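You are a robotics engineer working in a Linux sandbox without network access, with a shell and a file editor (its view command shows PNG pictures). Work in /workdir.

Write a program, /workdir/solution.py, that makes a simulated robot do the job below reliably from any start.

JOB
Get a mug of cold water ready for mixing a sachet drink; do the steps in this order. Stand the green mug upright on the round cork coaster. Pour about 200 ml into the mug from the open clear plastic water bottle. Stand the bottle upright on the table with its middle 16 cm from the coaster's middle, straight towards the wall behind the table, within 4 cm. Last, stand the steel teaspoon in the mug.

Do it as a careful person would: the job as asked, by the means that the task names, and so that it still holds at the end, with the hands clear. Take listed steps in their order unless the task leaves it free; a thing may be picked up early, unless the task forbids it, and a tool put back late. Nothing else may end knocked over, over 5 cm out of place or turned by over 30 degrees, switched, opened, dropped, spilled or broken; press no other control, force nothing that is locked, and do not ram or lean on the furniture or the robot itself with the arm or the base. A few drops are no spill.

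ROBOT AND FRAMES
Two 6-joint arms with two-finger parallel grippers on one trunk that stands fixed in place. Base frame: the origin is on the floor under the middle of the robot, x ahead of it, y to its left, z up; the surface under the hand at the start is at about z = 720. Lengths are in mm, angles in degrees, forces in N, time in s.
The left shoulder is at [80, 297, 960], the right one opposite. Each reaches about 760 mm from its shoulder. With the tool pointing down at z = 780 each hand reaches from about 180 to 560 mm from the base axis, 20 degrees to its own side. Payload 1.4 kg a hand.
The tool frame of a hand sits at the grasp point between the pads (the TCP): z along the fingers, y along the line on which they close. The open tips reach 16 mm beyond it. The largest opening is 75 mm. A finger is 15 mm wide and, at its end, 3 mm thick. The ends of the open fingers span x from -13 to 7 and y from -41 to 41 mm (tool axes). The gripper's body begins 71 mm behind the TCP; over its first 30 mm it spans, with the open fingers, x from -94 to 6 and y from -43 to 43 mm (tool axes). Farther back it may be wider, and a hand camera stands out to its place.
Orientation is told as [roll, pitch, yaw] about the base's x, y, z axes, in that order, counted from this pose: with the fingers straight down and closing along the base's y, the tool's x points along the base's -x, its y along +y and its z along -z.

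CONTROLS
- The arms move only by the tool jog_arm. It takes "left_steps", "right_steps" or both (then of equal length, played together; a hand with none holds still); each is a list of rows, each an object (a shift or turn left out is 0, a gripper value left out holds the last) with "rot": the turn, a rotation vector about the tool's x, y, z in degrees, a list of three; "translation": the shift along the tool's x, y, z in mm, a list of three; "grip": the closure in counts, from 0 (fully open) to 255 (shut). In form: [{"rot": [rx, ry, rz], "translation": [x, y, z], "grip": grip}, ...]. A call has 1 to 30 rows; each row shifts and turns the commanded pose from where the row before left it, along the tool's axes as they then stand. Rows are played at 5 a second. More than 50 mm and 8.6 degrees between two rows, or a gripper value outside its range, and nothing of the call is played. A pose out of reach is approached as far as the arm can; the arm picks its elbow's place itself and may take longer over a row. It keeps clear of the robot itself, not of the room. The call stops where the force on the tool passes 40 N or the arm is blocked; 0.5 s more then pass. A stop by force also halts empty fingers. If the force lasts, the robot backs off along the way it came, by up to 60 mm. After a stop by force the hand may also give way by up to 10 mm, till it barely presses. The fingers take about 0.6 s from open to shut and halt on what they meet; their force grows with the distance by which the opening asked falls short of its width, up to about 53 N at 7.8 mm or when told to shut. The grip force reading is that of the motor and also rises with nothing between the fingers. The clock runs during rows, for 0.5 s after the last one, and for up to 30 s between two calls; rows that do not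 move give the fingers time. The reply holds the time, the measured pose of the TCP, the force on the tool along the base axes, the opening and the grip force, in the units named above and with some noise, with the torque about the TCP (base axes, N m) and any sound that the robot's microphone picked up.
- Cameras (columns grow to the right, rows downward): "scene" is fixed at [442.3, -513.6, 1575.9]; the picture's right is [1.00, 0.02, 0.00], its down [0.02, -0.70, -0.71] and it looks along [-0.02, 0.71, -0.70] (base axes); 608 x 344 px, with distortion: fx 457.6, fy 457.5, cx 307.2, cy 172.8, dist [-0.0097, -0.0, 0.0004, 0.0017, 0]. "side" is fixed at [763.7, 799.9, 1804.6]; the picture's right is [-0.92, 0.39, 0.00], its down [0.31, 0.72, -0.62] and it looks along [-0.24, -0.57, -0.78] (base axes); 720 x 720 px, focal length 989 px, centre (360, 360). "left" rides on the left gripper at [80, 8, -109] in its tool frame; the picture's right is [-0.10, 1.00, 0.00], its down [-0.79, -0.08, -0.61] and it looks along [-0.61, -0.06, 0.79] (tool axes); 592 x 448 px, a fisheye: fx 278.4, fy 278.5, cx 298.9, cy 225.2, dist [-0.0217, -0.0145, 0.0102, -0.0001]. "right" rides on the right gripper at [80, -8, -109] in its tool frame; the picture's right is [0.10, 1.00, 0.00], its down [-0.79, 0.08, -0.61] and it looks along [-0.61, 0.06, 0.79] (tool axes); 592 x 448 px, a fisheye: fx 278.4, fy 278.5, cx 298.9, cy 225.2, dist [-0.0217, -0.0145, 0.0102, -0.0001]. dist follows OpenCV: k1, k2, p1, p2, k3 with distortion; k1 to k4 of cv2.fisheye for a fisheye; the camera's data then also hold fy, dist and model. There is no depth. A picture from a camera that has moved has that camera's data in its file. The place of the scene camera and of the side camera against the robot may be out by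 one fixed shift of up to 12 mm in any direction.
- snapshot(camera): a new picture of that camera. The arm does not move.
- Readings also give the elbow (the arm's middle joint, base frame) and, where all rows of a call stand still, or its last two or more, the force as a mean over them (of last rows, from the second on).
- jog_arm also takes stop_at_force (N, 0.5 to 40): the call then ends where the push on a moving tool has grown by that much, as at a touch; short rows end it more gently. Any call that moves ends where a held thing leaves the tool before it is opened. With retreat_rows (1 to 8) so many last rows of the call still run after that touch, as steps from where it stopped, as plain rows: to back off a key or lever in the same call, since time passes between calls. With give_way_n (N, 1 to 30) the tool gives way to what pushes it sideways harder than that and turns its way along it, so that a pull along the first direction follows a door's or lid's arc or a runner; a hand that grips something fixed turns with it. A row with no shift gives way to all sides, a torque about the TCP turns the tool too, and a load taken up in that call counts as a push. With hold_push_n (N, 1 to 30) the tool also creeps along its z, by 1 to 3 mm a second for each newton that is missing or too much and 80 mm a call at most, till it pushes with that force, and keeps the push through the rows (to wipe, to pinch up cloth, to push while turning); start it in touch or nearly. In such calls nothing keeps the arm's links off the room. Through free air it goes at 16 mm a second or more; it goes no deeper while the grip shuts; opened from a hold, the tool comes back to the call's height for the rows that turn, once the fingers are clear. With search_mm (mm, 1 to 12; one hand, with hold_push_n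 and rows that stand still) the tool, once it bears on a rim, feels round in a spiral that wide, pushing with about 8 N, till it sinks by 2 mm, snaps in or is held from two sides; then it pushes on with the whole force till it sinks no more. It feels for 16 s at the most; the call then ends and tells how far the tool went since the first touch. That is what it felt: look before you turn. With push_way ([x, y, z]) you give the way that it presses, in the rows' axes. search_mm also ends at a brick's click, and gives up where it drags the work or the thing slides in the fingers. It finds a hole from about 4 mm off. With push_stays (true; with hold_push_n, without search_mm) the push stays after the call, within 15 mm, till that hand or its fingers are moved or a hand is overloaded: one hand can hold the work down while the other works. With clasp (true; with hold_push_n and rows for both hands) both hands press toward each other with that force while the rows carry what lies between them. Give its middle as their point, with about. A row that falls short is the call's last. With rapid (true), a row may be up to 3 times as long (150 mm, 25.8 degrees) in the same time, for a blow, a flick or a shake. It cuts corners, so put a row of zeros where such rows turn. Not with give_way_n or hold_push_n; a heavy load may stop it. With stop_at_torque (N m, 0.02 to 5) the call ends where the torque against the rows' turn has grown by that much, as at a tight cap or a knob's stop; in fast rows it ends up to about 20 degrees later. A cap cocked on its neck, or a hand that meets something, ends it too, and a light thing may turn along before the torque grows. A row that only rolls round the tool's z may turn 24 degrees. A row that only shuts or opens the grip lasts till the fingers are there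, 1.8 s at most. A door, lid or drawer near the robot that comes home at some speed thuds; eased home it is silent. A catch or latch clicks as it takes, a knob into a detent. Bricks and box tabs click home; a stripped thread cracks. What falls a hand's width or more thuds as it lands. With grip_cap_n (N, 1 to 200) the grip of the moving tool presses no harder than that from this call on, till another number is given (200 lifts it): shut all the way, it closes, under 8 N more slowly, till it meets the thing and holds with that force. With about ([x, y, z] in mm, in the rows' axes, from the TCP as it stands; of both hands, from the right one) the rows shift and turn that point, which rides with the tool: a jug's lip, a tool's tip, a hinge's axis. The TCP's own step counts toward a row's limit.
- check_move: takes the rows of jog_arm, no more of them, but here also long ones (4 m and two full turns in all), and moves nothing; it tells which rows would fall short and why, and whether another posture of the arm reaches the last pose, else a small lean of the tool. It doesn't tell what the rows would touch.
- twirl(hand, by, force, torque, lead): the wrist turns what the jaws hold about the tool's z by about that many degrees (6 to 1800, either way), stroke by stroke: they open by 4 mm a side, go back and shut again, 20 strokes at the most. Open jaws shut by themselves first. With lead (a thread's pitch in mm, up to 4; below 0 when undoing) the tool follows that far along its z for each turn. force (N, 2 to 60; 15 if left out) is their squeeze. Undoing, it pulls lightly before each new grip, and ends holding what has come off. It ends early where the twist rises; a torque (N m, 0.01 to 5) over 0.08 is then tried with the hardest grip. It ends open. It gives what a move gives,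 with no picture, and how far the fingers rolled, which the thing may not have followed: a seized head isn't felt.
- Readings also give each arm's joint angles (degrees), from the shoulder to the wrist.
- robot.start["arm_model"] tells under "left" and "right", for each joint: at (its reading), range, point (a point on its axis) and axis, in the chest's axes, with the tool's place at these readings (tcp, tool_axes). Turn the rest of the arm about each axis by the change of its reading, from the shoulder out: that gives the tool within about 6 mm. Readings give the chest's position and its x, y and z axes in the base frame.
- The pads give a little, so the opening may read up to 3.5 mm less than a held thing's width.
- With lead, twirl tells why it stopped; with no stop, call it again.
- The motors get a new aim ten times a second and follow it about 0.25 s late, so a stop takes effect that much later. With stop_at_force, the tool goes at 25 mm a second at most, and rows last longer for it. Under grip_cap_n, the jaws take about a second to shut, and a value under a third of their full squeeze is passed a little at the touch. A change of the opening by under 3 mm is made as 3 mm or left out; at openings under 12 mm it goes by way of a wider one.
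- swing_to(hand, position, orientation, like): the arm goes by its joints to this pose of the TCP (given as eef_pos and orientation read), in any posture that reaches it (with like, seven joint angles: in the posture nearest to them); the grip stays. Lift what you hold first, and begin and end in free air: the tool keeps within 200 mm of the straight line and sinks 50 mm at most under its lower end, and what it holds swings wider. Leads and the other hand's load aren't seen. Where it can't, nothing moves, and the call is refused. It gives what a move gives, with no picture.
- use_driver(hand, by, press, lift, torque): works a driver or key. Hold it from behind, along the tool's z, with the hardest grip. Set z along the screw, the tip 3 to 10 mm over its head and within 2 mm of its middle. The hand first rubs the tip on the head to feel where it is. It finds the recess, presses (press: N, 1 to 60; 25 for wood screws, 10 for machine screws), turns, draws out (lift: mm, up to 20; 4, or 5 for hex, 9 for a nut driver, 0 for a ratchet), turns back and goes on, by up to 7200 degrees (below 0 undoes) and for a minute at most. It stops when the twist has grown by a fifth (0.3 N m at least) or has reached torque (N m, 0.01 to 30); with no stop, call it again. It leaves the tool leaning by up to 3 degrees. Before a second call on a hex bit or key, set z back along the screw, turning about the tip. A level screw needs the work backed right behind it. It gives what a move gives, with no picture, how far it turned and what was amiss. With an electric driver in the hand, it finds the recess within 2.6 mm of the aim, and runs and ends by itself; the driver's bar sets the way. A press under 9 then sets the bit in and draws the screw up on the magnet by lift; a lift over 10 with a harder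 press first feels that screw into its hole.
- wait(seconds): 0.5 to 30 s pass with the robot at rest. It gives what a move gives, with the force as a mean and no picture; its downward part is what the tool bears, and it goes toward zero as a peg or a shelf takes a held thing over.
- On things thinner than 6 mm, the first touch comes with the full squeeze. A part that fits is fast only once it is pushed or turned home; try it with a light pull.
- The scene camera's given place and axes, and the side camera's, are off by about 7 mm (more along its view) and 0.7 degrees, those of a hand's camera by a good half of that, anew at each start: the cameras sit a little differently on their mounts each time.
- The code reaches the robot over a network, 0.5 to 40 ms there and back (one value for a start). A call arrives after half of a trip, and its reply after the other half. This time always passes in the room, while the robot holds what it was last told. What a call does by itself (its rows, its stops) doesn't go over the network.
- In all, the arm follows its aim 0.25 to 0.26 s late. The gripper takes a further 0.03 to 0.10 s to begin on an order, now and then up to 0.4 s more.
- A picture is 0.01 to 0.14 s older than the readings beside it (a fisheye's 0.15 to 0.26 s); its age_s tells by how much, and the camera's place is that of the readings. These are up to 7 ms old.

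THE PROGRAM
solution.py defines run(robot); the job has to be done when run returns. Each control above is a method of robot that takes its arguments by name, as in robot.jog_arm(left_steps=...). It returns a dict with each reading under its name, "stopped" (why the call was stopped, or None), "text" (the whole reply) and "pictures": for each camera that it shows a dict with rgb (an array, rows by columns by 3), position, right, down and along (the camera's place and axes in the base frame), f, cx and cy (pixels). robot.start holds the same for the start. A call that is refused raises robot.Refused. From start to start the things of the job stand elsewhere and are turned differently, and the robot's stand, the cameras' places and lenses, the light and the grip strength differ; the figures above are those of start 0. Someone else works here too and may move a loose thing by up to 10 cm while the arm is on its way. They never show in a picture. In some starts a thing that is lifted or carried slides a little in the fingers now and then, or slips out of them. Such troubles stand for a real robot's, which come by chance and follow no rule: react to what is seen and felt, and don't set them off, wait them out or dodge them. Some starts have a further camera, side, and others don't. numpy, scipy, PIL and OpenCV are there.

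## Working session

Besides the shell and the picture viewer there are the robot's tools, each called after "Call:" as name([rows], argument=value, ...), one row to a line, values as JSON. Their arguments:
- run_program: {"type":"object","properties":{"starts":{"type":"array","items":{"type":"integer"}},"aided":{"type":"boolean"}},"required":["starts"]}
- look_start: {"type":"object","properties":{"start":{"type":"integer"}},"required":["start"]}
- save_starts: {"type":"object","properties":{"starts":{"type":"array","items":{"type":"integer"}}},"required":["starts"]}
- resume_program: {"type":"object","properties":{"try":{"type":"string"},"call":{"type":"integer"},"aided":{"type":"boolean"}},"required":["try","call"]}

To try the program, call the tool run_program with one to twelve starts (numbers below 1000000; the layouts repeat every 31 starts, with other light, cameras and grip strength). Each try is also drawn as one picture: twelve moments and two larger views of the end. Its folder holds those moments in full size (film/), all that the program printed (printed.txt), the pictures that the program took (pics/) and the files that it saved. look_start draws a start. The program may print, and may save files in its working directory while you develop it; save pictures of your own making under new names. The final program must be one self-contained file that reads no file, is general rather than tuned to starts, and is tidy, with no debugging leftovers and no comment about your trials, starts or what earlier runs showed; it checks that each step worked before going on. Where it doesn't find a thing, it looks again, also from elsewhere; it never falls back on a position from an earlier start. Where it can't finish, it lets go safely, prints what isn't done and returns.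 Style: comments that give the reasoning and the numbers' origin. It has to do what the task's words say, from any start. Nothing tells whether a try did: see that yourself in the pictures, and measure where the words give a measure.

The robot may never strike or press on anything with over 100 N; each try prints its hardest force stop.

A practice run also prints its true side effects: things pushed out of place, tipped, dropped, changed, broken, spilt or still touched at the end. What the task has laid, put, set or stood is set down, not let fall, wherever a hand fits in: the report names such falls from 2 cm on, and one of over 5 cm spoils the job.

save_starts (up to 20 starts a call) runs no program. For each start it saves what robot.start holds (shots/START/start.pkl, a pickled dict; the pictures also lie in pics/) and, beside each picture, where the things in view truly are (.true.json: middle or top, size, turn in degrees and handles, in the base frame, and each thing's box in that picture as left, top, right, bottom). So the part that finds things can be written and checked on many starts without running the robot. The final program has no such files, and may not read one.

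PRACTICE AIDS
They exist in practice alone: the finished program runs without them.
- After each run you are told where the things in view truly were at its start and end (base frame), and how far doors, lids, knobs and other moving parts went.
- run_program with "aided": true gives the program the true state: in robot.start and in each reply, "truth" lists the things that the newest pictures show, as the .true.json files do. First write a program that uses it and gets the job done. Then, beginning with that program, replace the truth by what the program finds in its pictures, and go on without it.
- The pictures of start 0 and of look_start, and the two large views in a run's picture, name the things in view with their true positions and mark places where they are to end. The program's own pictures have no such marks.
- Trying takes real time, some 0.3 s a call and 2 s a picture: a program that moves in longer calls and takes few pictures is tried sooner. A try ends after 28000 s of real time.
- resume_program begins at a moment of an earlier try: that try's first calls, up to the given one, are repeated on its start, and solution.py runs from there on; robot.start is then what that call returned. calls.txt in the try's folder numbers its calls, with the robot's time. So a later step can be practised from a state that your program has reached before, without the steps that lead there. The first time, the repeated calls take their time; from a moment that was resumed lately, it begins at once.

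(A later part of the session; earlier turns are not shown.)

```bash
cd /workdir/dev; wc -l parts/*; cat parts/00_head* parts/10_kin* parts/20_cam* parts/30_arm*
```

```text
  111 parts/00_head.py
   60 parts/10_kin.py
   95 parts/20_cam.py
  167 parts/30_arm.py
  142 parts/40_calib.py
  266 parts/50_see.py
   26 parts/55_water.py
  109 parts/60_plan.py
  281 parts/70_hand.py
  311 parts/80_job.py
 1568 total
"""Get a mug of cold water ready for a sachet drink.

Lengths are in mm, angles in degrees, volumes in ml. A pose is a 4 x 4 matrix in the
base frame; most helpers also take whole arrays of poses.
"""
import collections
import contextlib
import functools
import itertools

import cv2
import numpy as np
from scipy import ndimage, optimize
from scipy.spatial.distance import cdist
from scipy.spatial.transform import Rotation

TABLE_Z = 720.0
WATER = 200.0          # asked for
BOTTLE_OFFSET = 160.0  # asked for: from the coaster towards the wall, which is straight ahead


class Trouble(Exception):
    """A step cannot be done, or did not work."""


def require(condition, complaint):
    if not condition:
        raise Trouble(complaint)


# --------------------------------------------------------------------------- poses

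def shift(x=0.0, y=0.0, z=0.0):
    xyz = np.stack(np.broadcast_arrays(x, y, z), -1)
    pose = np.tile(np.eye(4), xyz.shape[:-1] + (1, 1))
    pose[..., :3, 3] = xyz
    return pose


def turn(axis, degrees):
    angle = np.radians(degrees)
    i, j = {"x": (1, 2), "y": (2, 0), "z": (0, 1)}[axis]
    pose = np.tile(np.eye(4), np.shape(angle) + (1, 1))
    pose[..., i, i] = pose[..., j, j] = np.cos(angle)
    pose[..., j, i] = np.sin(angle)
    pose[..., i, j] = -np.sin(angle)
    return pose


def make_pose(position, rotation):
    pose = shift(*position)
    pose[:3, :3] = rotation.as_matrix()
    return pose


def apply(pose, points):
    """The points (n x 3) as one pose, or each of many, carries them."""
    return np.asarray(points, float) @ np.swapaxes(pose[..., :3, :3], -1, -2) + pose[..., None, :3, 3]


def carried(pose, balls):
    """The balls (x, y, z, radius) as one pose, or each of many, carries them."""
    centres = apply(pose, balls[:, :3])
    return np.concatenate([centres, np.broadcast_to(balls[:, 3:], centres.shape[:-1] + (1,))], -1)


def turn_vector(pose):
    return Rotation.from_matrix(pose[..., :3, :3]).as_rotvec(degrees=True)


def straight(start, end, count=None):
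    """Poses on the straight way from start (left out) to end; without a count, 10 mm or 3 degrees apart."""
    way = end[:3, 3] - start[:3, 3]
    spin = turn_vector(inv(start) @ end)
    count = count or int(max(norm(way) / 10, norm(spin) / 3)) + 1
    share = np.arange(1, count + 1)[:, None] / count
    poses = shift(*(start[:3, 3] + share * way).T)
    poses[:, :3, :3] = start[:3, :3] @ Rotation.from_rotvec(share * spin, degrees=True).as_matrix()
    return poses


def norm(vectors):
    return np.linalg.norm(vectors, axis=-1)


def unit(vectors):
    return vectors / norm(vectors)[..., None]


def bearing(vector):
    return np.degrees(np.arctan2(vector[..., 1], vector[..., 0]))


def tilt_of(pose):
    return np.degrees(np.arccos(pose[2, 2].clip(-1, 1)))


def heading(degrees):
    angle = np.radians(degrees)
    return np.stack([np.cos(angle), np.sin(angle), 0 * angle], -1)


def grid(*ranges):
    """Every combination of the ranges, as one flat array for each."""
    return [axis.ravel().astype(float) for axis in np.meshgrid(*ranges, indexing="ij")]


inv = np.linalg.inv
UP = np.array([0.0, 0.0, 1.0])
DOWN = turn("y", 180)  # the tool at roll, pitch and yaw 0


# ---------------------------------------------------------------------- kinematics
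# The lengths and limits are those of robot.start["arm_model"]. The right arm mirrors
# the left, so `side` (+1 left, -1 right) is all that tells them apart.

JOINTS = [0, 1, 3, 4, 5, 6]  # the third of the seven readings is not a real joint
LIMITS = np.array([[-148, 173], [-88, 118], [2, 175], [-88, 88], [2, 178], [-118, 118]], float)
UPPER_ARM, FOREARM, WRIST_DROP = 264.0, (245.0, 60.0), 74.0
WRIST_TO_TCP = (44.0, 0.0, 166.3)
ELBOW_STRAIGHT = np.degrees(np.arctan2(FOREARM[1], FOREARM[0]))  # joint 3 at full stretch


def chain(side, q):
    """The frames of the six joints, then the tool's."""
    q = np.moveaxis(np.asarray(q, float), -1, 0)
    links = [shift(60, 300 * side, 960) @ turn("z", -side * q[0]),
             shift(x=20) @ turn("y", q[1]),
             shift(z=UPPER_ARM) @ turn("y", q[2] - 90),
             shift(FOREARM[0], 0, FOREARM[1]) @ turn("y", q[3] - 90),
             shift(z=-WRIST_DROP) @ turn("x", side * (q[4] - 90)),
             turn("z", side * q[5]),
             DOWN @ shift(*WRIST_TO_TCP)]
    return list(itertools.accumulate(links, np.matmul))


def forward(side, q):
    return chain(side, q)[-1]


def inverse(side, pose):
    """The joint angles for a tool pose, elbow up; NaN where it is out of reach."""
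    wrist = (pose @ inv(shift(*WRIST_TO_TCP)))[..., :3, 3] - [60, 300 * side, 960]
    swivel = bearing(wrist)
    rest = turn("z", -swivel) @ pose @ DOWN  # = turn y, then x, then z
    pitch = np.arctan2(rest[..., 0, 2], rest[..., 2, 2])
    yaw = -np.degrees(np.arcsin(rest[..., 1, 2].clip(-1, 1)))
    roll = np.degrees(np.arctan2(rest[..., 1, 0], rest[..., 1, 1]))
    out = norm(wrist[..., :2]) - 20 + WRIST_DROP * np.sin(pitch)
    up = wrist[..., 2] + WRIST_DROP * np.cos(pitch)
    a, b, c = UPPER_ARM, np.hypot(*FOREARM), np.hypot(out, up)
    with np.errstate(invalid="ignore"):
        elbow = 180 + ELBOW_STRAIGHT - np.degrees(np.arccos((a * a + b * b - c * c) / (2 * a * b)))
        shoulder = np.degrees(np.arctan2(out, up) - np.arccos((a * a + c * c - b * b) / (2 * a * c)))
    return np.stack([-side * swivel, shoulder, elbow, np.degrees(pitch) + 180 - shoulder - elbow,
                     90 + side * yaw, side * roll], -1)


def torques(side, q, masses):
    """What the masses, each (kg, index of its frame, place in that frame), put on each joint (N m)."""
    frames = chain(side, q)
    axes = [-side * frames[0][..., :3, 2]] + [frame[..., :3, 1] for frame in frames[1:4]]
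    axes += [side * frames[4][..., :3, 0], side * frames[5][..., :3, 2]]
    total = np.zeros(np.shape(q))
    for mass, link, place in masses:
        centre = apply(frames[link], [place])[..., 0, :]
        for j in range(min(link, 5) + 1):
            moment = np.cross(centre - frames[j][..., :3, 3], [0, 0, -9.81e-3 * mass])
            total[..., j] += (moment * axes[j]).sum(-1)
    return total


# ------------------------------------------------------------------------- cameras

LENS_RADIUS = 285    # pixels; the fisheye's picture fades out beyond
CAMERA_PITCH = 37.6  # between a hand's camera and its fingers

# A colour is told by log(R/G) and log(B/G), less those of the table's wood, which cancels
# a camera's cast. These are the factors of the two and a constant.
COLOURS = {"green": (-3.3, 0.0, -0.5), "cork": (5.0, 0.0, 0.0), "grey": (0.0, 4.0, -0.2),
           "yellow": (0.5, -1.0, 0.5), "blue": (-1.0, 1.0, -0.5)}


class View:
    """A picture of a hand's fisheye camera, and the posture that it was taken in."""

    def __init__(self, arm, picture):
        self.arm = arm
        self.joints, self.width = arm.bent_joints(), arm.width
        self.rgb = picture["rgb"]
        self.focal = np.array([picture["f"], picture["fy"]])
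        self.centre = np.array([picture["cx"], picture["cy"]])
        self.dist = np.r_[np.asarray(picture["dist"])[::-1], 1.0]
        self.stains = {}
        self.place()

    def place(self):
        """Sets the poses of the tool and the camera by the arm's calibration."""
        self.tool = self.arm.forward(self.joints + self.arm.offsets)
        self.pose = self.tool @ self.arm.mount
        self.eye = self.pose[:3, 3]

    def pixels(self, points):
        local = (np.asarray(points, float) - self.eye) @ self.pose[:3, :3]
        across = norm(local[..., :2]) + 1e-9
        angle = np.arctan2(across, local[..., 2])
        scale = angle * np.polyval(self.dist, angle ** 2) / across
        return local[..., :2] * scale[..., None] * self.focal + self.centre

    def own_rays(self, pixels):
        """The directions of the pixels in the camera's axes."""
        flat = (np.asarray(pixels, float) - self.centre) / self.focal
        angle = radius = norm(flat) + 1e-9
        for _ in range(5):
            angle = radius / np.polyval(self.dist, angle ** 2)
        return np.concatenate([flat * (np.sin(angle) / radius)[..., None], np.cos(angle)[..., None]], -1)

    def on_level(self, pixels, z):
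        """Where the pixels' rays come down to height z."""
        rays = self.own_rays(pixels) @ self.pose[:3, :3].T
        return self.eye + rays * ((z - self.eye[2]) / np.minimum(rays[..., 2:], -1e-3))

    def sample(self, image, points):
        """A float image's values where the points (rows by columns by 3) lie in the picture; NaN outside it."""
        return cv2.remap(image, self.pixels(points).astype(np.float32), None, cv2.INTER_LINEAR,
                         borderValue=[np.nan] * 4)

    def logs(self):
        return np.log(cv2.GaussianBlur(self.rgb.astype(np.float32), (0, 0), 0.6) + 4)

    def tints(self):
        """log(R/G) and log(B/G) of each pixel, which shadows and brightness leave alone."""
        return self.logs[..., ::2] - self.logs[..., 1:2]

    def detail(self):
        """The fine pattern in log(R), where blue print is dark."""
        fine, coarse = (cv2.GaussianBlur(self.logs[..., 0], (0, 0), sigma) for sigma in (0.8, 3))
        return fine - coarse + self.blind

    def blind(self):
        """NaN for the pixels outside the lens's circle or taken up by the hand, 0 for the others."""
        hand = np.zeros(self.rgb.shape[:2], np.uint8)
        fingers = finger_points(self.width)
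        palm = np.column_stack(grid([-94, 7], np.linspace(-64, 64, 5), [-68, -120]))
        for part in (fingers[fingers[:, 1] > 0], fingers[fingers[:, 1] < 0], palm):
            cv2.fillConvexPoly(hand, cv2.convexHull(self.pixels(apply(self.tool, part)).astype(np.int32)), 1)
        rows, columns = np.indices(hand.shape)
        outside = np.hypot(columns - self.centre[0], rows - self.centre[1]) > LENS_RADIUS
        return np.where(outside | ndimage.binary_dilation(hand, iterations=4), np.nan, 0).astype(np.float32)

    def stain(self, name, spread=0):
        """How strongly each pixel, or one within `spread` pixels of it, shows a stain, from 0 to 1."""
        if (name, spread) not in self.stains:
            if name == "ink":  # much less red than its surroundings
                value = 2.5 * (cv2.GaussianBlur(self.logs[..., 0], (0, 0), 5) - self.logs[..., 0])
            elif name == "outline":  # any change from pixel to pixel
                value = 5 * np.hypot(*np.gradient(self.logs, axis=(0, 1))).mean(2)
            else:
                value = (self.tints - self.arm.wood) @ COLOURS[name][:2] + COLOURS[name][2]
            disc = cv2.getStructuringElement(cv2.MORPH_ELLIPSE, (2 * spread + 1,) * 2)
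            self.stains[name, spread] = cv2.dilate(value.clip(0, 1).astype(np.float32), disc) + self.blind
        return self.stains[name, spread]

# ---------------------------------------------------------------------------- arms
# Three things part a commanded posture from the true one:
#   friction and load keep the motors short of their aim (seen in the readings);
#   links and gears bend under weight and have play (the same at every start);
#   each joint's zero is off by some degrees (found anew by `calibrate`).
# The constants were fitted to camera poses recovered from pictures in many postures.

LINK_MASSES = [(1.5, 1, (0, 0, 132)), (1.0, 2, (122, 0, 30)), (0.45, 3, (0, 0, -37)),
               (0.35, 4, (0, 0, -20)), (0.6, 5, (0, 0, -80))]
BENDING = np.array([0.0, 0.05, 0.05, 0.38, 1.1, 0.0])          # degrees per N m of the arm's weight
LOAD_BENDING = np.array([0.0, 0.05, 0.05, 0.4, 0.6, 0.6])      # degrees per N m of a load
PLAY = np.array([0.10, 0.03, 0.03, 0.03, 0.03, 0.04])          # degrees, against the last motion
FRICTION = np.array([0.14, 0.55, 0.45, 0.30, 0.25, 0.26])      # degrees that a motor trails by
SOFTNESS = np.array([0.72, 0.72, 0.72, 5.7, 5.7, 5.7])         # degrees that a motor yields per N m
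OPENING = 75.0


class Arm:
    """One arm, steered in true poses."""

    def __init__(self, robot, name):
        self.robot, self.name = robot, name
        self.side = 1 if name == "left" else -1
        self.reply = robot.start
        self.offsets = np.zeros(6)
        self.base = np.eye(4)      # how the arm truly sits on the trunk
        self.motion = np.zeros(6)  # the way each joint last went, -1 to 1
        self.trim = np.zeros(6)    # what the aim still needed beyond the model
        self.held = None           # the thing in the fingers
        self.in_hand = np.eye(4)   # its pose in the tool's frame
        self.borne = 0.0           # the share of its weight that the arm bears
        self.jaws = None           # how the fingers take it
        self.retreat = None        # how the tool backs off from it; None once it has
        self.setbacks = 0          # since it was taken
        self.label = None          # follows a held bottle's slides
        self.aim = self.read_pose()
        picture = robot.start["pictures"][name]
        axes = Rotation.from_matrix(np.column_stack([picture[key] for key in ("right", "down", "along")]))
        self.mount = inv(self.aim) @ make_pose(picture["position"], axes)

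    def read(self, key):
        return np.asarray(self.reply[f"{self.name}_{key}"], float)

    def read_pose(self):
        angles = Rotation.from_euler("xyz", self.read("orientation"), degrees=True)
        return make_pose(self.read("eef_pos"), angles) @ DOWN

    @property
    def load(self):
        if self.held is None:
            return []
        return [(self.borne * self.held.mass, 6, apply(self.in_hand, [self.held.middle])[0])]

    def held_balls(self):
        return () if self.held is None else carried(self.in_hand, self.held.balls)

    def bending(self, q):
        return (BENDING * torques(self.side, q, LINK_MASSES)
                + LOAD_BENDING * torques(self.side, q, self.load))

    def bent_joints(self):
        q = self.read("joint angles")[JOINTS]
        return q + self.bending(q) - PLAY * self.motion

    def forward(self, q):
        return self.base @ forward(self.side, q)

    def inverse(self, pose):
        return inverse(self.side, inv(self.base) @ pose)

    @property
    def joints(self):
        return self.bent_joints() + self.offsets

    @property
    def pose(self):
        return self.forward(self.joints)

    @property
    def width(self):
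        return float(self.read("grip_width"))

    def holds(self):
        return self.jaws.narrowest < self.width < self.jaws.widest

    def call(self, rows, **options):
        try:
            self.reply = self.robot.jog_arm(**{f"{self.name}_steps": rows}, **options)
            stopped = self.reply["stopped"] or ("out of reach" in self.reply["text"] and "out of reach")
        except self.robot.Refused as refusal:
            stopped = refusal
        lost = self.held is not None and not self.holds()
        if stopped:  # some rows were dropped, so the aim has to be told from the readings
            q = self.read("joint angles")[JOINTS]
            self.aim = forward(self.side, q - SOFTNESS * torques(self.side, q, [] if lost else self.load))
            self.trim = np.zeros(6)
        require(not lost, f"the {self.name} hand has lost its hold")
        require(not stopped, f"the {self.name} arm was stopped: {stopped}")

    def move(self, path, speed=150.0, within=None):
        """Goes through closely spaced postures at about `speed` mm/s, and settles if told how closely."""
        require((slack(self, path) > -9).all(), f"the {self.name} arm cannot reach that far")
        path = np.vstack([self.joints, path])
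        poses = self.forward(path)
        # A degree counts as 5 mm, which keeps turning as far inside a row's limit as shifting.
        steps = np.maximum(norm(np.diff(poses[:, :3, 3], axis=0)),
                           5 * norm(turn_vector(inv(poses[:-1]) @ poses[1:])))
        along = np.r_[0, np.cumsum(steps + 1e-6)]
        count = int(along[-1] / (speed / 5) * 1.25) + 1
        marks = np.linspace(0, 1, count + 1)
        marks -= 0.25 * np.sin(2 * np.pi * marks) / (2 * np.pi)  # eases in and out
        postures = np.column_stack([np.interp(marks * along[-1], along, q) for q in path.T])
        for first in range(1, count + 1, 30):
            self.call([self.row_to(postures[i], postures[i] - postures[i - 1])
                       for i in range(first, min(first + 30, count + 1))])
        if within:
            self.settle(path[-1], within)

    def row_to(self, q, change):
        """The row that brings the true joints to q, with all that is known of the arm allowed for."""
        self.motion = (self.motion + change / 0.15).clip(-1, 1)
        aim = forward(self.side, q - self.offsets - self.bending(q) + self.trim
                      + (FRICTION + PLAY) * self.motion - SOFTNESS * torques(self.side, q, self.load))
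        step = inv(self.aim) @ aim
        # What is beyond a row's limit of 50 mm and 8.6 degrees is left to the next row.
        way, spin = np.array([step[:3, 3], turn_vector(step)]) / max(1, norm(step[:3, 3]) / 49, norm(turn_vector(step)) / 8.4)
        self.aim = self.aim @ make_pose(way, Rotation.from_rotvec(spin, degrees=True))
        return {"translation": way.tolist(), "rot": spin.tolist()}

    def settle(self, q, within=1.5):
        """Nudges the aim until the readings put the tool within so many mm of posture q."""
        goal = self.forward(q)
        for _ in range(5):
            miss = inv(goal) @ self.pose
            if max(norm(miss[:3, 3]), 3 * norm(turn_vector(miss))) < within:
                return
            error = q - self.joints
            self.trim = (self.trim + (0.7 * error).clip(-2, 2)).clip(-5, 5)
            self.call([self.row_to(q, 0 * error)])

    def bear(self, share, q):
        """Takes over or hands back the held thing's weight, with the aim kept on posture q."""
        rows = []
        for self.borne in np.linspace(self.borne, share, 4)[1:]:
            self.trim = 0.5 * self.trim
            rows.append(self.row_to(q, 0 * q))
        self.call(rows)

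    def line(self, pose):
        """The postures of the straight way from here to a pose."""
        return self.inverse(straight(self.pose, pose))

    def swing(self, q):
        """The postures from here to q with all joints turning evenly."""
        return np.linspace(self.joints, q, int(abs(q - self.joints).max() / 2) + 2)[1:]

    def grip(self, width, force=200):
        self.call([{"grip": int(round(255 * (1 - width / OPENING)))}], grip_cap_n=force)

    def wait(self, seconds):
        self.reply = self.robot.wait(seconds=seconds)

    def look(self):
        self.wait(0.5)  # a fisheye's picture is up to 0.26 s old, so the arm first comes to rest
        return View(self, self.robot.snapshot(camera=self.name)["pictures"][self.name])
```

```bash
cd /workdir/dev; cat parts/40_calib* parts/50_see* parts/55_water*
```

```text
# --------------------------------------------------------------------- calibration
# The survey postures turn every joint widely (which is what tells the joints' zeros
# apart), show the whole work area many times over, and keep the fingers 8 cm above a
# standing bottle. PARK is out of the other arm's way.

PARK = np.array([-30, -20, 100, 70, 90, 0], float)
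SURVEY = np.array([[-36, 0, 93, 69, 72, -44], [-29, 10, 61, 77, 74, -59], [-33, 30, 60, 73, 47, -75],
                   [-7, 34, 21, 79, 54, -72], [48, 13, 103, 8, 113, -52], [10, -10, 130, 7, 63, -106],
                   [75, 3, 65, 79, 122, -50], [49, 17, 76, 78, 119, 77], [24, -26, 137, 20, 123, 107],
                   [-23, -2, 98, 74, 65, 6], PARK], float)
AT_WORK = np.array([20, 40, 75, 65, 90, 0], float)  # the hand pointing down, just over the table
FINGERTIPS = np.array([[5.5, -39.3, 16.0], [5.5, 39.3, 16.0]])  # their corners nearest the camera


def find_hand(views):
    """What all of an arm's pictures share: the mask of the clear field, and the fingertips' pixels."""
    # The dark hand stays put while the bright room moves behind it.
    bright = np.percentile([view.rgb.max(2) for view in views], 65, axis=0).astype(np.float32)
    tips, limits = [], []
    for u, v in views[0].pixels(apply(views[0].tool, FINGERTIPS)).astype(int):
        window = cv2.resize(bright[v - 35:v + 45, u - 35:u + 35], None, fx=4, fy=4, interpolation=cv2.INTER_CUBIC)
        limits.append((np.percentile(window, 3) + np.median(window)) / 2)
        parts, _ = ndimage.label(window < limits[-1])
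        rows, columns = np.nonzero(parts == np.bincount(parts[-1], minlength=2)[1:].argmax() + 1)
        tips.append([u - 35.4 + columns[rows < rows.min() + 6].mean() / 4, v - 35.5 + rows.min() / 4])
    dark = ndimage.binary_opening(bright < 1.1 * max(limits), iterations=1)
    parts, _ = ndimage.label(dark)
    hand = ndimage.binary_fill_holes(parts == np.bincount(parts[-40:, 250:350].ravel(), minlength=2)[1:].argmax() + 1)
    rows, columns = np.indices(bright.shape)
    lens = np.hypot(columns - views[0].centre[0], rows - views[0].centre[1]) < LENS_RADIUS
    return lens & ~ndimage.binary_dilation(hand, iterations=4), np.array(tips)


def match_views(views):
    """Spots seen in two views: both views' indices and both rays, in the cameras' axes."""
    sift = cv2.SIFT_create(contrastThreshold=0.008, enable_precise_upscale=True)  # wood grain is faint
    spots = []
    for view in views:
        keys, looks = sift.detectAndCompute(cv2.cvtColor(view.rgb, cv2.COLOR_RGB2GRAY),
                                            view.arm.field.astype(np.uint8))
        spots.append((view.own_rays([key.pt for key in keys]), np.sqrt(looks / looks.sum(1, keepdims=True))))
    found = []
    for i, j in itertools.combinations(range(len(views)), 2):
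        distance = np.sqrt((2 - 2 * spots[i][1] @ spots[j][1].T).clip(0))
        partner = distance.argmin(1)
        best, second = np.partition(distance, 1, axis=1)[:, :2].T
        sure = (distance.argmin(0)[partner] == np.arange(len(partner))) & (best < 0.75 * second)
        a, b = spots[i][0][sure], spots[j][0][partner[sure]]
        if len(a) < 12:
            continue
        _, agree = cv2.findEssentialMat(a[:, :2] / a[:, 2:], b[:, :2] / b[:, 2:], np.eye(3),
                                        cv2.USAC_ACCURATE, 0.999, 0.004)
        if agree is not None and agree.sum() >= 12:
            keep = np.flatnonzero(agree)[:120]  # no one pair shall outvote the others
            found.append((np.full(len(keep), i), np.full(len(keep), j), a[keep], b[keep]))
    if len(found) < len(views):
        raise Trouble("the survey pictures have too little in common to calibrate the arms")
    return [np.concatenate(column) for column in zip(*found)]


def calibrate(arms, views):
    """Finds the joints' zeros, the arms' seats and the cameras' mounts that make all views agree.

    The two rays of a matched spot must meet, most of them on the table top, and the
    fingertips must appear where they are.
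    """
    groups = [[i for i, view in enumerate(views) if view.arm is arm] for arm in arms]
    tip_rays = []
    for arm, group in zip(arms, groups):
        arm.field, tips = find_hand([views[i] for i in group])
        tip_rays.append(views[group[0]].own_rays(tips))
    first, second, first_rays, second_rays = match_views(views)
    joints = np.array([view.joints for view in views])
    given_mounts = [arm.mount for arm in arms]
    count = len(first)

    def parts(k, x):
        """An arm's 17 unknowns as its joints' zeros, its camera's mount and its seat."""
        shoulder = shift(60, 300 * arms[k].side, 960)
        return (x[:6], shift(*x[6:9]) @ given_mounts[k] @ make_pose((0, 0, 0), Rotation.from_rotvec(x[9:12], degrees=True)),
                shift(*x[12:15]) @ shoulder @ turn("x", x[15]) @ turn("y", x[16]) @ inv(shoulder))

    def errors(x):
        """How far the rays miss each other, the table top and the fingertips (pixels); the hands' drift (mm)."""
        poses, tips, drifts = np.zeros((len(views), 4, 4)), [], []
        for k, (arm, own) in enumerate(zip(arms, x.reshape(2, -1))):
            offsets, mount, base = parts(k, own)
            poses[groups[k]] = base @ forward(arm.side, joints[groups[k]] + offsets) @ mount
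            tips.append((unit(apply(inv(mount), FINGERTIPS)) - tip_rays[k])[:, :2].ravel())
            drifts.append((base @ forward(arm.side, AT_WORK + offsets) - forward(arm.side, AT_WORK))[:3, 3])
        a = np.einsum("nij,nj->ni", poses[first, :3, :3], first_rays)
        b = np.einsum("nij,nj->ni", poses[second, :3, :3], second_rays)
        span = poses[first, :3, 3] - poses[second, :3, 3]
        apart = (np.cross(a, b) * span).sum(1) / np.hypot(norm(np.cross(a, span)), norm(np.cross(b, span)))
        a_down, b_down = np.maximum(-a[:, 2], 0.05), np.maximum(-b[:, 2], 0.05)
        a_far, b_far = (poses[first, 2, 3] - TABLE_Z) / a_down, (poses[second, 2, 3] - TABLE_Z) / b_down
        gap = (span + a * a_far[:, None] - b * b_far[:, None])[:, :2]
        off_table = (gap * unit(span[:, :2])).sum(1) / np.hypot(a_far / a_down, b_far / b_down)
        return np.concatenate([views[0].focal[0] * np.concatenate([apart, off_table, *tips]), *drifts])

    # How far each unknown may be expected to be out. The pictures cannot tell where the
    # whole scene lies; that comes from the hands being within about 7 mm of their readings.
    spread = np.tile([0.5, 0.5, 0.8, 4, 3, 3, 5, 5, 5, 0.3, 0.3, 0.3, 30, 30, 30, 0.5, 0.5], 2)
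    x = np.zeros(len(spread))
    # The tolerance shrinks, so that false matches and spots off the table drop out.
    for step, tolerance in enumerate([40, 20, 10, 5, 3, 2, 3, 2, 1.5, 1, 1, 0.7, 0.7, 0.7]):
        error = errors(x)
        slopes = np.column_stack([(errors(x + 1e-4 * d) - error) / 1e-4 for d in np.eye(len(x))])
        weights = 0.2 / (1 + (error / tolerance) ** 2) ** 2
        weights[count:2 * count] *= step >= 6
        weights[-14:-6] = 6 / (1 + (error[-14:-6] / max(tolerance, 4)) ** 2)
        weights[-6:] = 7 ** -2.0
        x -= np.linalg.solve((slopes.T * weights) @ slopes + np.diag(spread ** -2.0),
                             slopes.T @ (weights * error) + x / spread ** 2)
    left_over = np.median(abs(errors(x)[:count]))
    print(f"calibrated on {count} matches, {left_over:.2f} px left over")
    if left_over > 1.0:
        raise Trouble("the survey pictures do not agree with the arms' model")
    for k, (arm, own) in enumerate(zip(arms, x.reshape(2, -1))):
        arm.offsets, arm.mount, arm.base = parts(k, own)
    for view in views:
        view.place()


def survey(arms):
    """Lifts both arms clear, photographs the table from all survey postures, and calibrates."""
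    for arm in arms:
        # Straight up first, in case the hand starts low; tipping it keeps joint 4 in range.
        pose = arm.pose
        if pose[2, 3] < 1000:
            raised = shift(*pose[:2, 3], 1030) @ turn("y", -15) @ DOWN
            arm.move(arm.line(raised))
        arm.move(arm.swing(PARK))
    views = []
    for arm in arms:
        for posture in SURVEY:
            arm.move(arm.swing(posture))
            views.append(arm.look())
    calibrate(arms, views)
    return views


# -------------------------------------------------------------------------- things
# A thing is found by trying poses for it and seeing how well its marks then fall on the
# pictures. Marks are (stain, points, the way into the stain, two ways out of it).

FINE = 2.5     # the narrowest gap over which a contrast is taken
CLOSE = 330.0  # within this distance a pixel is about a millimetre wide
BLEED = {"green": 1.5}  # the pixels by which a bright background eats into a dark stain


def hoop(radius, z, half_span=180, count=16):
    """Points on a level circle, evenly to both sides of +x."""
    return radius * heading(np.linspace(-half_span, half_span, 2 * count + 1)[1::2]) + z * UP


def edge(stain, points, outward):
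    """Marks for where a stain ends."""
    return stain, *np.broadcast_arrays(points, -outward, outward, outward)


def stripe(stain, points, across):
    """Marks for a thin line of a stain."""
    return stain, *np.broadcast_arrays(points, 0, 2 * across, -2 * across)


def border(stain, points, outward):
    """Marks for a thin line of a stain that may go on to one side."""
    return stain, *np.broadcast_arrays(points, 0, 2 * outward, 2 * outward)


def flanks(radius, heights):
    """Points and normals on both sides of a round thing seen from +x; a near eye grazes it at about 80 degrees."""
    angles, z = grid([-80, 80], heights)
    return np.resize(radius, (len(z), 1)) * heading(angles) + np.outer(z, UP), heading(angles)


class Thing:
    """One of the job's things. Its frame has z up and its origin where it stands.

    facing: marks that look the same from all sides, given for an eye towards +x
    fixed: marks that turn with the thing
    below: what takes the place of `facing` for an eye under the thing's top
    above: further marks of that kind that show only from above
    solids: upright cylinders (x, radius, height) that cover it where it stands
    clear: the clarity from which it counts as seen
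    balls, corners: balls (x, y, z, radius) and points that cover it in a hand
    """

    def __init__(self, name, mass, solids, balls, corners, facing, fixed=(), below=(), above=(), clear=0.3):
        self.name, self.mass, self.clear = name, mass, clear
        self.solids = np.array(solids, float)
        self.facing, self.fixed, self.below, self.above = facing, fixed, below or facing, above
        self.balls = np.vstack([balls, np.pad(np.concatenate(corners), ((0, 0), (0, 1)))])
        self.middle = [0, 0, 0.4 * self.solids[0, 2]]
        self.pose = None

    @property
    def place(self):
        return self.pose[:3, 3]

    def contrasts(self, view, poses, gap, turned=True):
        """For each pose, each mark's contrast over `gap` mm to both sides; NaN where it is not in sight.

        A gap wider than the finest also widens thin lines, so that a coarse search does not step over them.
        """
        eye = np.einsum("nji,nj->ni", poses[:, :3, :3], view.eye - poses[:, :3, 3])
        distance = np.median(norm(eye - self.middle))
        facing = poses @ turn("z", bearing(eye))
        steepness = np.median(unit(eye - self.solids[0, 2] * UP)[:, 2])
        groups = [(self.below if steepness < 0 else self.facing, facing),
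                  (self.above if steepness > 0.4 else (), facing), (self.fixed if turned else (), poses)]
        found, pixel = [], distance / view.focal[0]
        for marks, frames in groups:
            for stain, points, *ways in marks:
                spread = 0 if ways[0].any() else int(min((gap - FINE) / pixel, 12))
                points = points + ways[0] * BLEED.get(stain, 0) * pixel
                inside, *outside = (view.sample(view.stain(stain, spread), apply(frames, points + gap * way))
                                    for way in ways)
                found.append(inside - np.maximum(*outside))
        return np.concatenate(found, 1)

    def ranked(self, views, poses, gap, turned=True):
        """The poses, those that suit the views best first."""
        scores = sum(np.nansum(self.contrasts(view, poses, gap, turned), 1) for view in views)
        return poses[np.argsort(-scores, kind="stable")]

    def clarity(self, views, pose):
        """The marks' mean contrast in the best sixth of the views; a view counts as showing half of them at least."""
        found = [self.contrasts(view, pose[None], 3.5) for view in views]
        means = sorted(np.nansum(marks) / max(np.isfinite(marks).sum(), marks.size / 2) for marks in found)
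        return np.mean(means[-len(views) // 6:])

    def search(self, views, xs, ys, level):
        """The best upright pose over this grid, and its clarity.

        From close by, a tall thing's size tells its distance, so its height is left free
        too: that takes up the few millimetres by which the hand's own height is out.
        """
        poses = shift(*grid(xs, ys, [level]))
        nearest = min(norm(poses[:, :3, 3].mean(0) + self.middle - view.eye) for view in views)
        rises = [0, -1, 1] if nearest < CLOSE and self.solids[0, 2] > 50 and len(views) == 1 else [0]

        def nudges(step):
            x, y, z, yaw = step * np.array(grid([0, -1, 1], [0, -1, 1], rises, [0, -1, 1] if self.fixed else [0]))
            return shift(x, y, z) @ turn("z", yaw)

        poses = self.ranked(views, (poses[:, None] @ shift(z=5.0 * np.array(rises))).reshape(-1, 4, 4), 6.0, False)
        if self.fixed:
            poses = self.ranked(views, (poses[:60, None] @ turn("z", np.arange(0, 360, 4))).reshape(-1, 4, 4), 5.0)
        pose = self.ranked(views, (poses[:40 // len(views) + 4, None] @ nudges(2.5)).reshape(-1, 4, 4), 3.5)[0]
        for step in (2.0, 1.0, 0.5):
            for _ in range(8):
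                last, pose = pose, self.ranked(views, pose @ nudges(step), FINE + 0.75 * (step - 0.5))[0]
                if np.array_equal(last, pose):
                    break
        return pose, self.clarity(views, pose)


# The sizes below were measured on pictures of the things.

MUG_HEIGHT, MUG_BORE, MUG_FLOOR = 95.0, 35.0, 5.0  # the bore is a radius
COASTER_HEIGHT = 6.0
BOTTLE_HEIGHT, BOTTLE_WIDTH = 213.0, 64.0


def make_mug():
    ear = np.array([[50, 0, 79], [62, 0, 75], [70, 0, 63], [71, 0, 50], [67, 0, 36], [59, 0, 23], [50, 0, 16]], float)
    round_ear = [side * way for side in (1, -1) for way in (5 * unit(ear - [42, 0, 50]), 6.5 * heading(90))]
    return Thing("mug", 0.34, [(0, 39, 95), (58, 19, 85)],
                 [(0, 0, 48, 39), (58, 0, 35, 19), (58, 0, 65, 19)], [hoop(39, 0, count=10), hoop(39, 95, count=10)],
                 facing=[edge("green", *flanks(39.3, np.arange(12, 90, 10))),
                         edge("green", hoop(38, 95.3, 70, 10), unit(hoop(-0.7, 1, 70, 10))),
                         edge("green", hoop(38, 1.5, 60, 6), unit(hoop(1, -1, 60, 6)))],
                 fixed=[edge("green", ear + way, unit(way)) for way in round_ear],
                 above=[edge("grey", hoop(38, 95, count=18), hoop(1, 0, count=18))])


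def make_coaster():
    return Thing("coaster", 0.01, [(0, 50, 6)], [(0, 0, 3, 3)], [hoop(50, 0)],
                 facing=[edge("cork", hoop(50, 4, count=24), hoop(1, 0, count=24))], clear=0.18)


def make_bottle():
    # The label (65 to 113 mm) has a navy line along both edges; the neck has a yellow ring.
    # From above, the label and the foot show grey against the table. From below, the grey
    # wall is behind it, and only the outline tells its sides.
    heights = np.r_[20:112:10, 140:186:7.5]
    sides, outward = flanks(np.interp(heights, [135, 190], [32, 12]), heights)
    return Thing("bottle", 0.4, [(0, 32, 145), (0, 24, 175), (0, 16, 213)],
                 [(0, 0, z, 32) for z in (32, 55, 80, 105, 128)] + [(0, 0, 155, 24), (0, 0, 178, 16), (0, 0, 199, 16)],
                 [hoop(31, 0, count=10), hoop(13, 213, count=6)],
                 facing=[stripe("yellow", hoop(15, 201, 80, 6), UP), stripe("ink", hoop(32, 112.5, 55, 4), UP),
                         border("ink", hoop(32, 66.5, 55, 8), -UP), border("blue", hoop(32, 66.5, 55, 4), -UP),
                         edge("grey", *flanks(31, np.r_[5:30:6, 68:112:5])),
                         edge("grey", hoop(28, 1, 85, 8), unit(hoop(1, -0.7, 85, 8)))],
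                 below=[border("yellow", hoop(15, 201, 80, 12), UP), stripe("ink", hoop(32, 112.5, 65, 12), 0.7 * UP),
                        border("ink", hoop(32, 66.5, 65, 4), -UP), border("blue", hoop(32, 66.5, 65, 8), -UP),
                        stripe("outline", sides, outward)])


def make_spoon():
    # The origin is under the bowl's middle. The handle falls from the neck to the table.
    bowl = hoop(1, 0)
    handle = np.column_stack([np.linspace(-32, -112, 17), np.zeros(17), np.linspace(12, -1, 17).clip(1.5)])
    return Thing("spoon", 0.02, [(0, 22, 14), (-45, 22, 13), (-92, 25, 6)],
                 [(0, 0, 10, 10), (-40, 0, 10, 4)], [hoop(1, 10, count=8) * [23, 15, 1], [(-117, 0, 1)]],
                 facing=[edge("grey", hoop(17, 9, count=8), hoop(1, 0, count=8))],
                 fixed=[edge("grey", bowl * [22, 14, 0] + 10 * UP, bowl), stripe("grey", handle, 1.3 * heading(90)),
                        edge("grey", np.tile([-117, 0, 1.5], (2, 1)), heading(180))], clear=0.55)


def handle_shows(views, mug):
    """Whether the spoon's handle stands out of the mug, as a thin grey line in a third of the views.

    It leans on the rim by 15 to 35 degrees and ends 40 mm higher. Seen from underneath it mirrors the wood.
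    """
    way, lean, z = np.meshgrid(np.arange(0, 360, 4), np.radians(np.arange(15, 36, 3)), np.arange(8, 40, 3))
    points = mug.place + heading(way) * (33 + z * np.tan(lean))[..., None] + (MUG_HEIGHT + z)[..., None] * UP
    scores = []
    for view in views:
        thin = cv2.morphologyEx(np.nan_to_num(view.stain("grey")), cv2.MORPH_TOPHAT, np.ones((9, 9)))
        cv2.fillConvexPoly(thin, view.pixels(mug.place + hoop(44, MUG_HEIGHT)).astype(np.int32), 0)  # so is the rim
        along = view.sample(cv2.dilate(thin, np.ones((3, 3))), points.reshape(-1, z.shape[-1], 3))
        scores.append(np.median(np.nan_to_num(along), 1))
    print("  handle", np.sort(scores, 0)[-len(views) // 3].max().round(2))  #DBG
    return np.sort(scores, 0)[-len(views) // 3].max() > 0.35  # an empty mug gives 0.2 at most, a spoon 0.5 or more


class Label:
    """The print on the held bottle, which shows how that has slid since the fingers closed on it.

    A slide is (x, z, tip, spin): the bottle shifts and tips between the pads, and spins about its own axis.
    """

    def __init__(self, view, in_hand):
        facing = bearing((inv(in_hand) @ view.arm.mount)[:3, 3])
        around, z = grid(facing + np.arange(-50, 51, 2.5), np.arange(64, 115, 1.2))
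        self.points = (view.width / 2 + 1) * heading(around) + np.outer(z, UP)  # squeezed; the pads give 1 mm each
        self.pivot = shift(*apply(in_hand, self.points).mean(0))  # tipping about it hardly moves the print
        self.taken, self.slide = in_hand, np.zeros(4)
        self.first = self.prints(view, self.slide[None])[0]

    def in_hand(self, x, z, tip, spin=0.0):
        return self.pivot @ shift(x, 0, z) @ turn("y", tip) @ inv(self.pivot) @ self.taken @ turn("z", spin)

    def prints(self, view, slides):
        """What the view shows on the label after each slide, less light and shade, as a unit vector."""
        points = apply(view.tool @ self.in_hand(*slides.T), self.points)
        return unit(np.nan_to_num(view.sample(view.detail, points)) + 1e-9)

    def follow(self, view):
        """Finds the slide after which the print looks as it did at first; tells how alike it looks, up to 1."""
        # The label's edges tell the shift along the bottle whatever its spin, so that is sought first.
        for ranges in [(np.arange(-15, 25, 1.5), np.arange(-12, 17, 4), np.arange(-32, 33, 8), [0]),
                       ([0, -0.7, 0.7], [0, -3, 3], [0, -6, 6], np.arange(-30, 31, 2.5))]:
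            slides = self.slide + np.column_stack(grid(*ranges))
            self.slide = slides[(self.prints(view, slides) @ self.first).argmax()]
        simplex = self.slide + np.vstack([np.zeros(4), np.diag([0.6, 2, 4, 2])])
        fit = optimize.minimize(lambda slide: -self.prints(view, slide[None])[0] @ self.first, self.slide,
                                method="Nelder-Mead", options={"initial_simplex": simplex, "xatol": 0.1})
        self.slide = fit.x
        return -fit.fun


# ----------------------------------------------------------------------- the table

WORK_AREA = np.column_stack(grid(np.arange(330, 700, 10), np.arange(-350, 350, 10), [TABLE_Z]))[None]


def learn_wood(arm, views):
    """Takes the table's tints as this arm's camera sees them."""
    arm.wood = np.nanmedian([view.sample(view.tints + view.blind[..., None], WORK_AREA)
                             for view in views if view.arm is arm], (0, 1, 2))


def wood_share(views, points):
    """The share of the views that show wood at each of the points (rows by columns by 3).

    In log(B/G), grey things are 0.4 over the wood and a yellow cap 0.8 under it. Steel
    mirrors the wood's tints, but is darker than the arms' shadows are.
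    """
    votes = []
    for view in views:
        light, blueness = view.logs[..., 1] + view.blind, view.tints[..., 1] - view.arm.wood[1]
        wood = (light > np.nanmedian(view.sample(light, WORK_AREA)) - 0.5) & (blueness > -0.4) & (blueness < 0.18)
        votes.append(view.sample(wood + view.blind, points))
    return np.nansum(votes, 0) / np.isfinite(votes).sum(0).clip(1)


def find_clutter(views, known):
    """Upright cylinders (x, y, radius, top) round all that stands within reach, but for the known ones."""
    step = 5
    points = np.stack(np.meshgrid(np.arange(180, 890, step), np.arange(-600, 600, step), [TABLE_Z], indexing="ij"), -1)[:, :, 0]
    patches, _ = ndimage.label(wood_share(views, points) < 0.33)
    depth = step * ndimage.distance_transform_edt((patches > 0) & ~np.isin(patches, patches[0]))  # the first row is floor
    found = []
    while depth.max() > 9:  # the widest circle that fits into what is left of the patches
        place, radius = points.reshape(-1, 3)[depth.argmax()], depth.max()
        depth[norm(points - place) < radius + 15] = 0
        if (norm(known[:, :2] - place[:2]) > known[:, 2] + 5).all():
            # It ends where wood shows behind it, or else is taken as half again as tall as it is wide.
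            heights = np.linspace(0, 3 * radius, 16)
            free = wood_share(views, place + heights[None, :, None] * UP)[0] > 0.5
            found.append((*place[:2], radius + 8, TABLE_Z + heights[free].min(initial=3 * radius)))
    return np.reshape(found, (-1, 4))


# --------------------------------------------------------------------------- water
# Water may look darker or brighter than the mug's white wall, but it is always bluer:
# log(B/R) steps up by 0.1 to 0.2 at the waterline, and by half that at most at a shadow.

WALL_HEIGHTS = np.arange(0, MUG_HEIGHT, 0.5)


def wall_blueness(view, place):
    """log(B/R) of the mug's far inner wall at each height; the median passes over the jet and the bottle's neck."""
    around = heading(bearing(place - view.eye) + np.arange(-75, 76, 2.5))
    rays = place + MUG_BORE * around + WALL_HEIGHTS[:, None, None] * UP - view.eye
    eye = view.eye - place - MUG_HEIGHT * UP
    entries = eye - rays * eye[2] / rays[..., 2:]  # where the rays pass the mouth
    blueness = view.sample(view.tints[..., 1] - view.tints[..., 0] + view.blind, view.eye + rays)
    seen = np.isfinite(blueness) & ((entries @ eye < 0) | (norm(entries) < MUG_BORE - 2.5))
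    return np.array([np.median(row[shown]) if shown.sum() > 8 else np.nan for row, shown in zip(blueness, seen)])


def water_shown(blueness):
    """The water under the strongest step in blueness; 0 if there is no such step."""
    ramp = np.sin(np.linspace(0, 2 * np.pi, 37))  # reaches 9 mm each way, for the cameras blur colours
    steps = np.nan_to_num(np.correlate(blueness, 2 * ramp / abs(ramp).sum(), "valid"))
    level = WALL_HEIGHTS[len(ramp) // 2 + steps.argmax()]
    print("   step", level, steps.max().round(3))  #DBG
    return np.pi * MUG_BORE ** 2 * (level - MUG_FLOOR) / 1000 if steps.max() > 0.055 else 0.0
```

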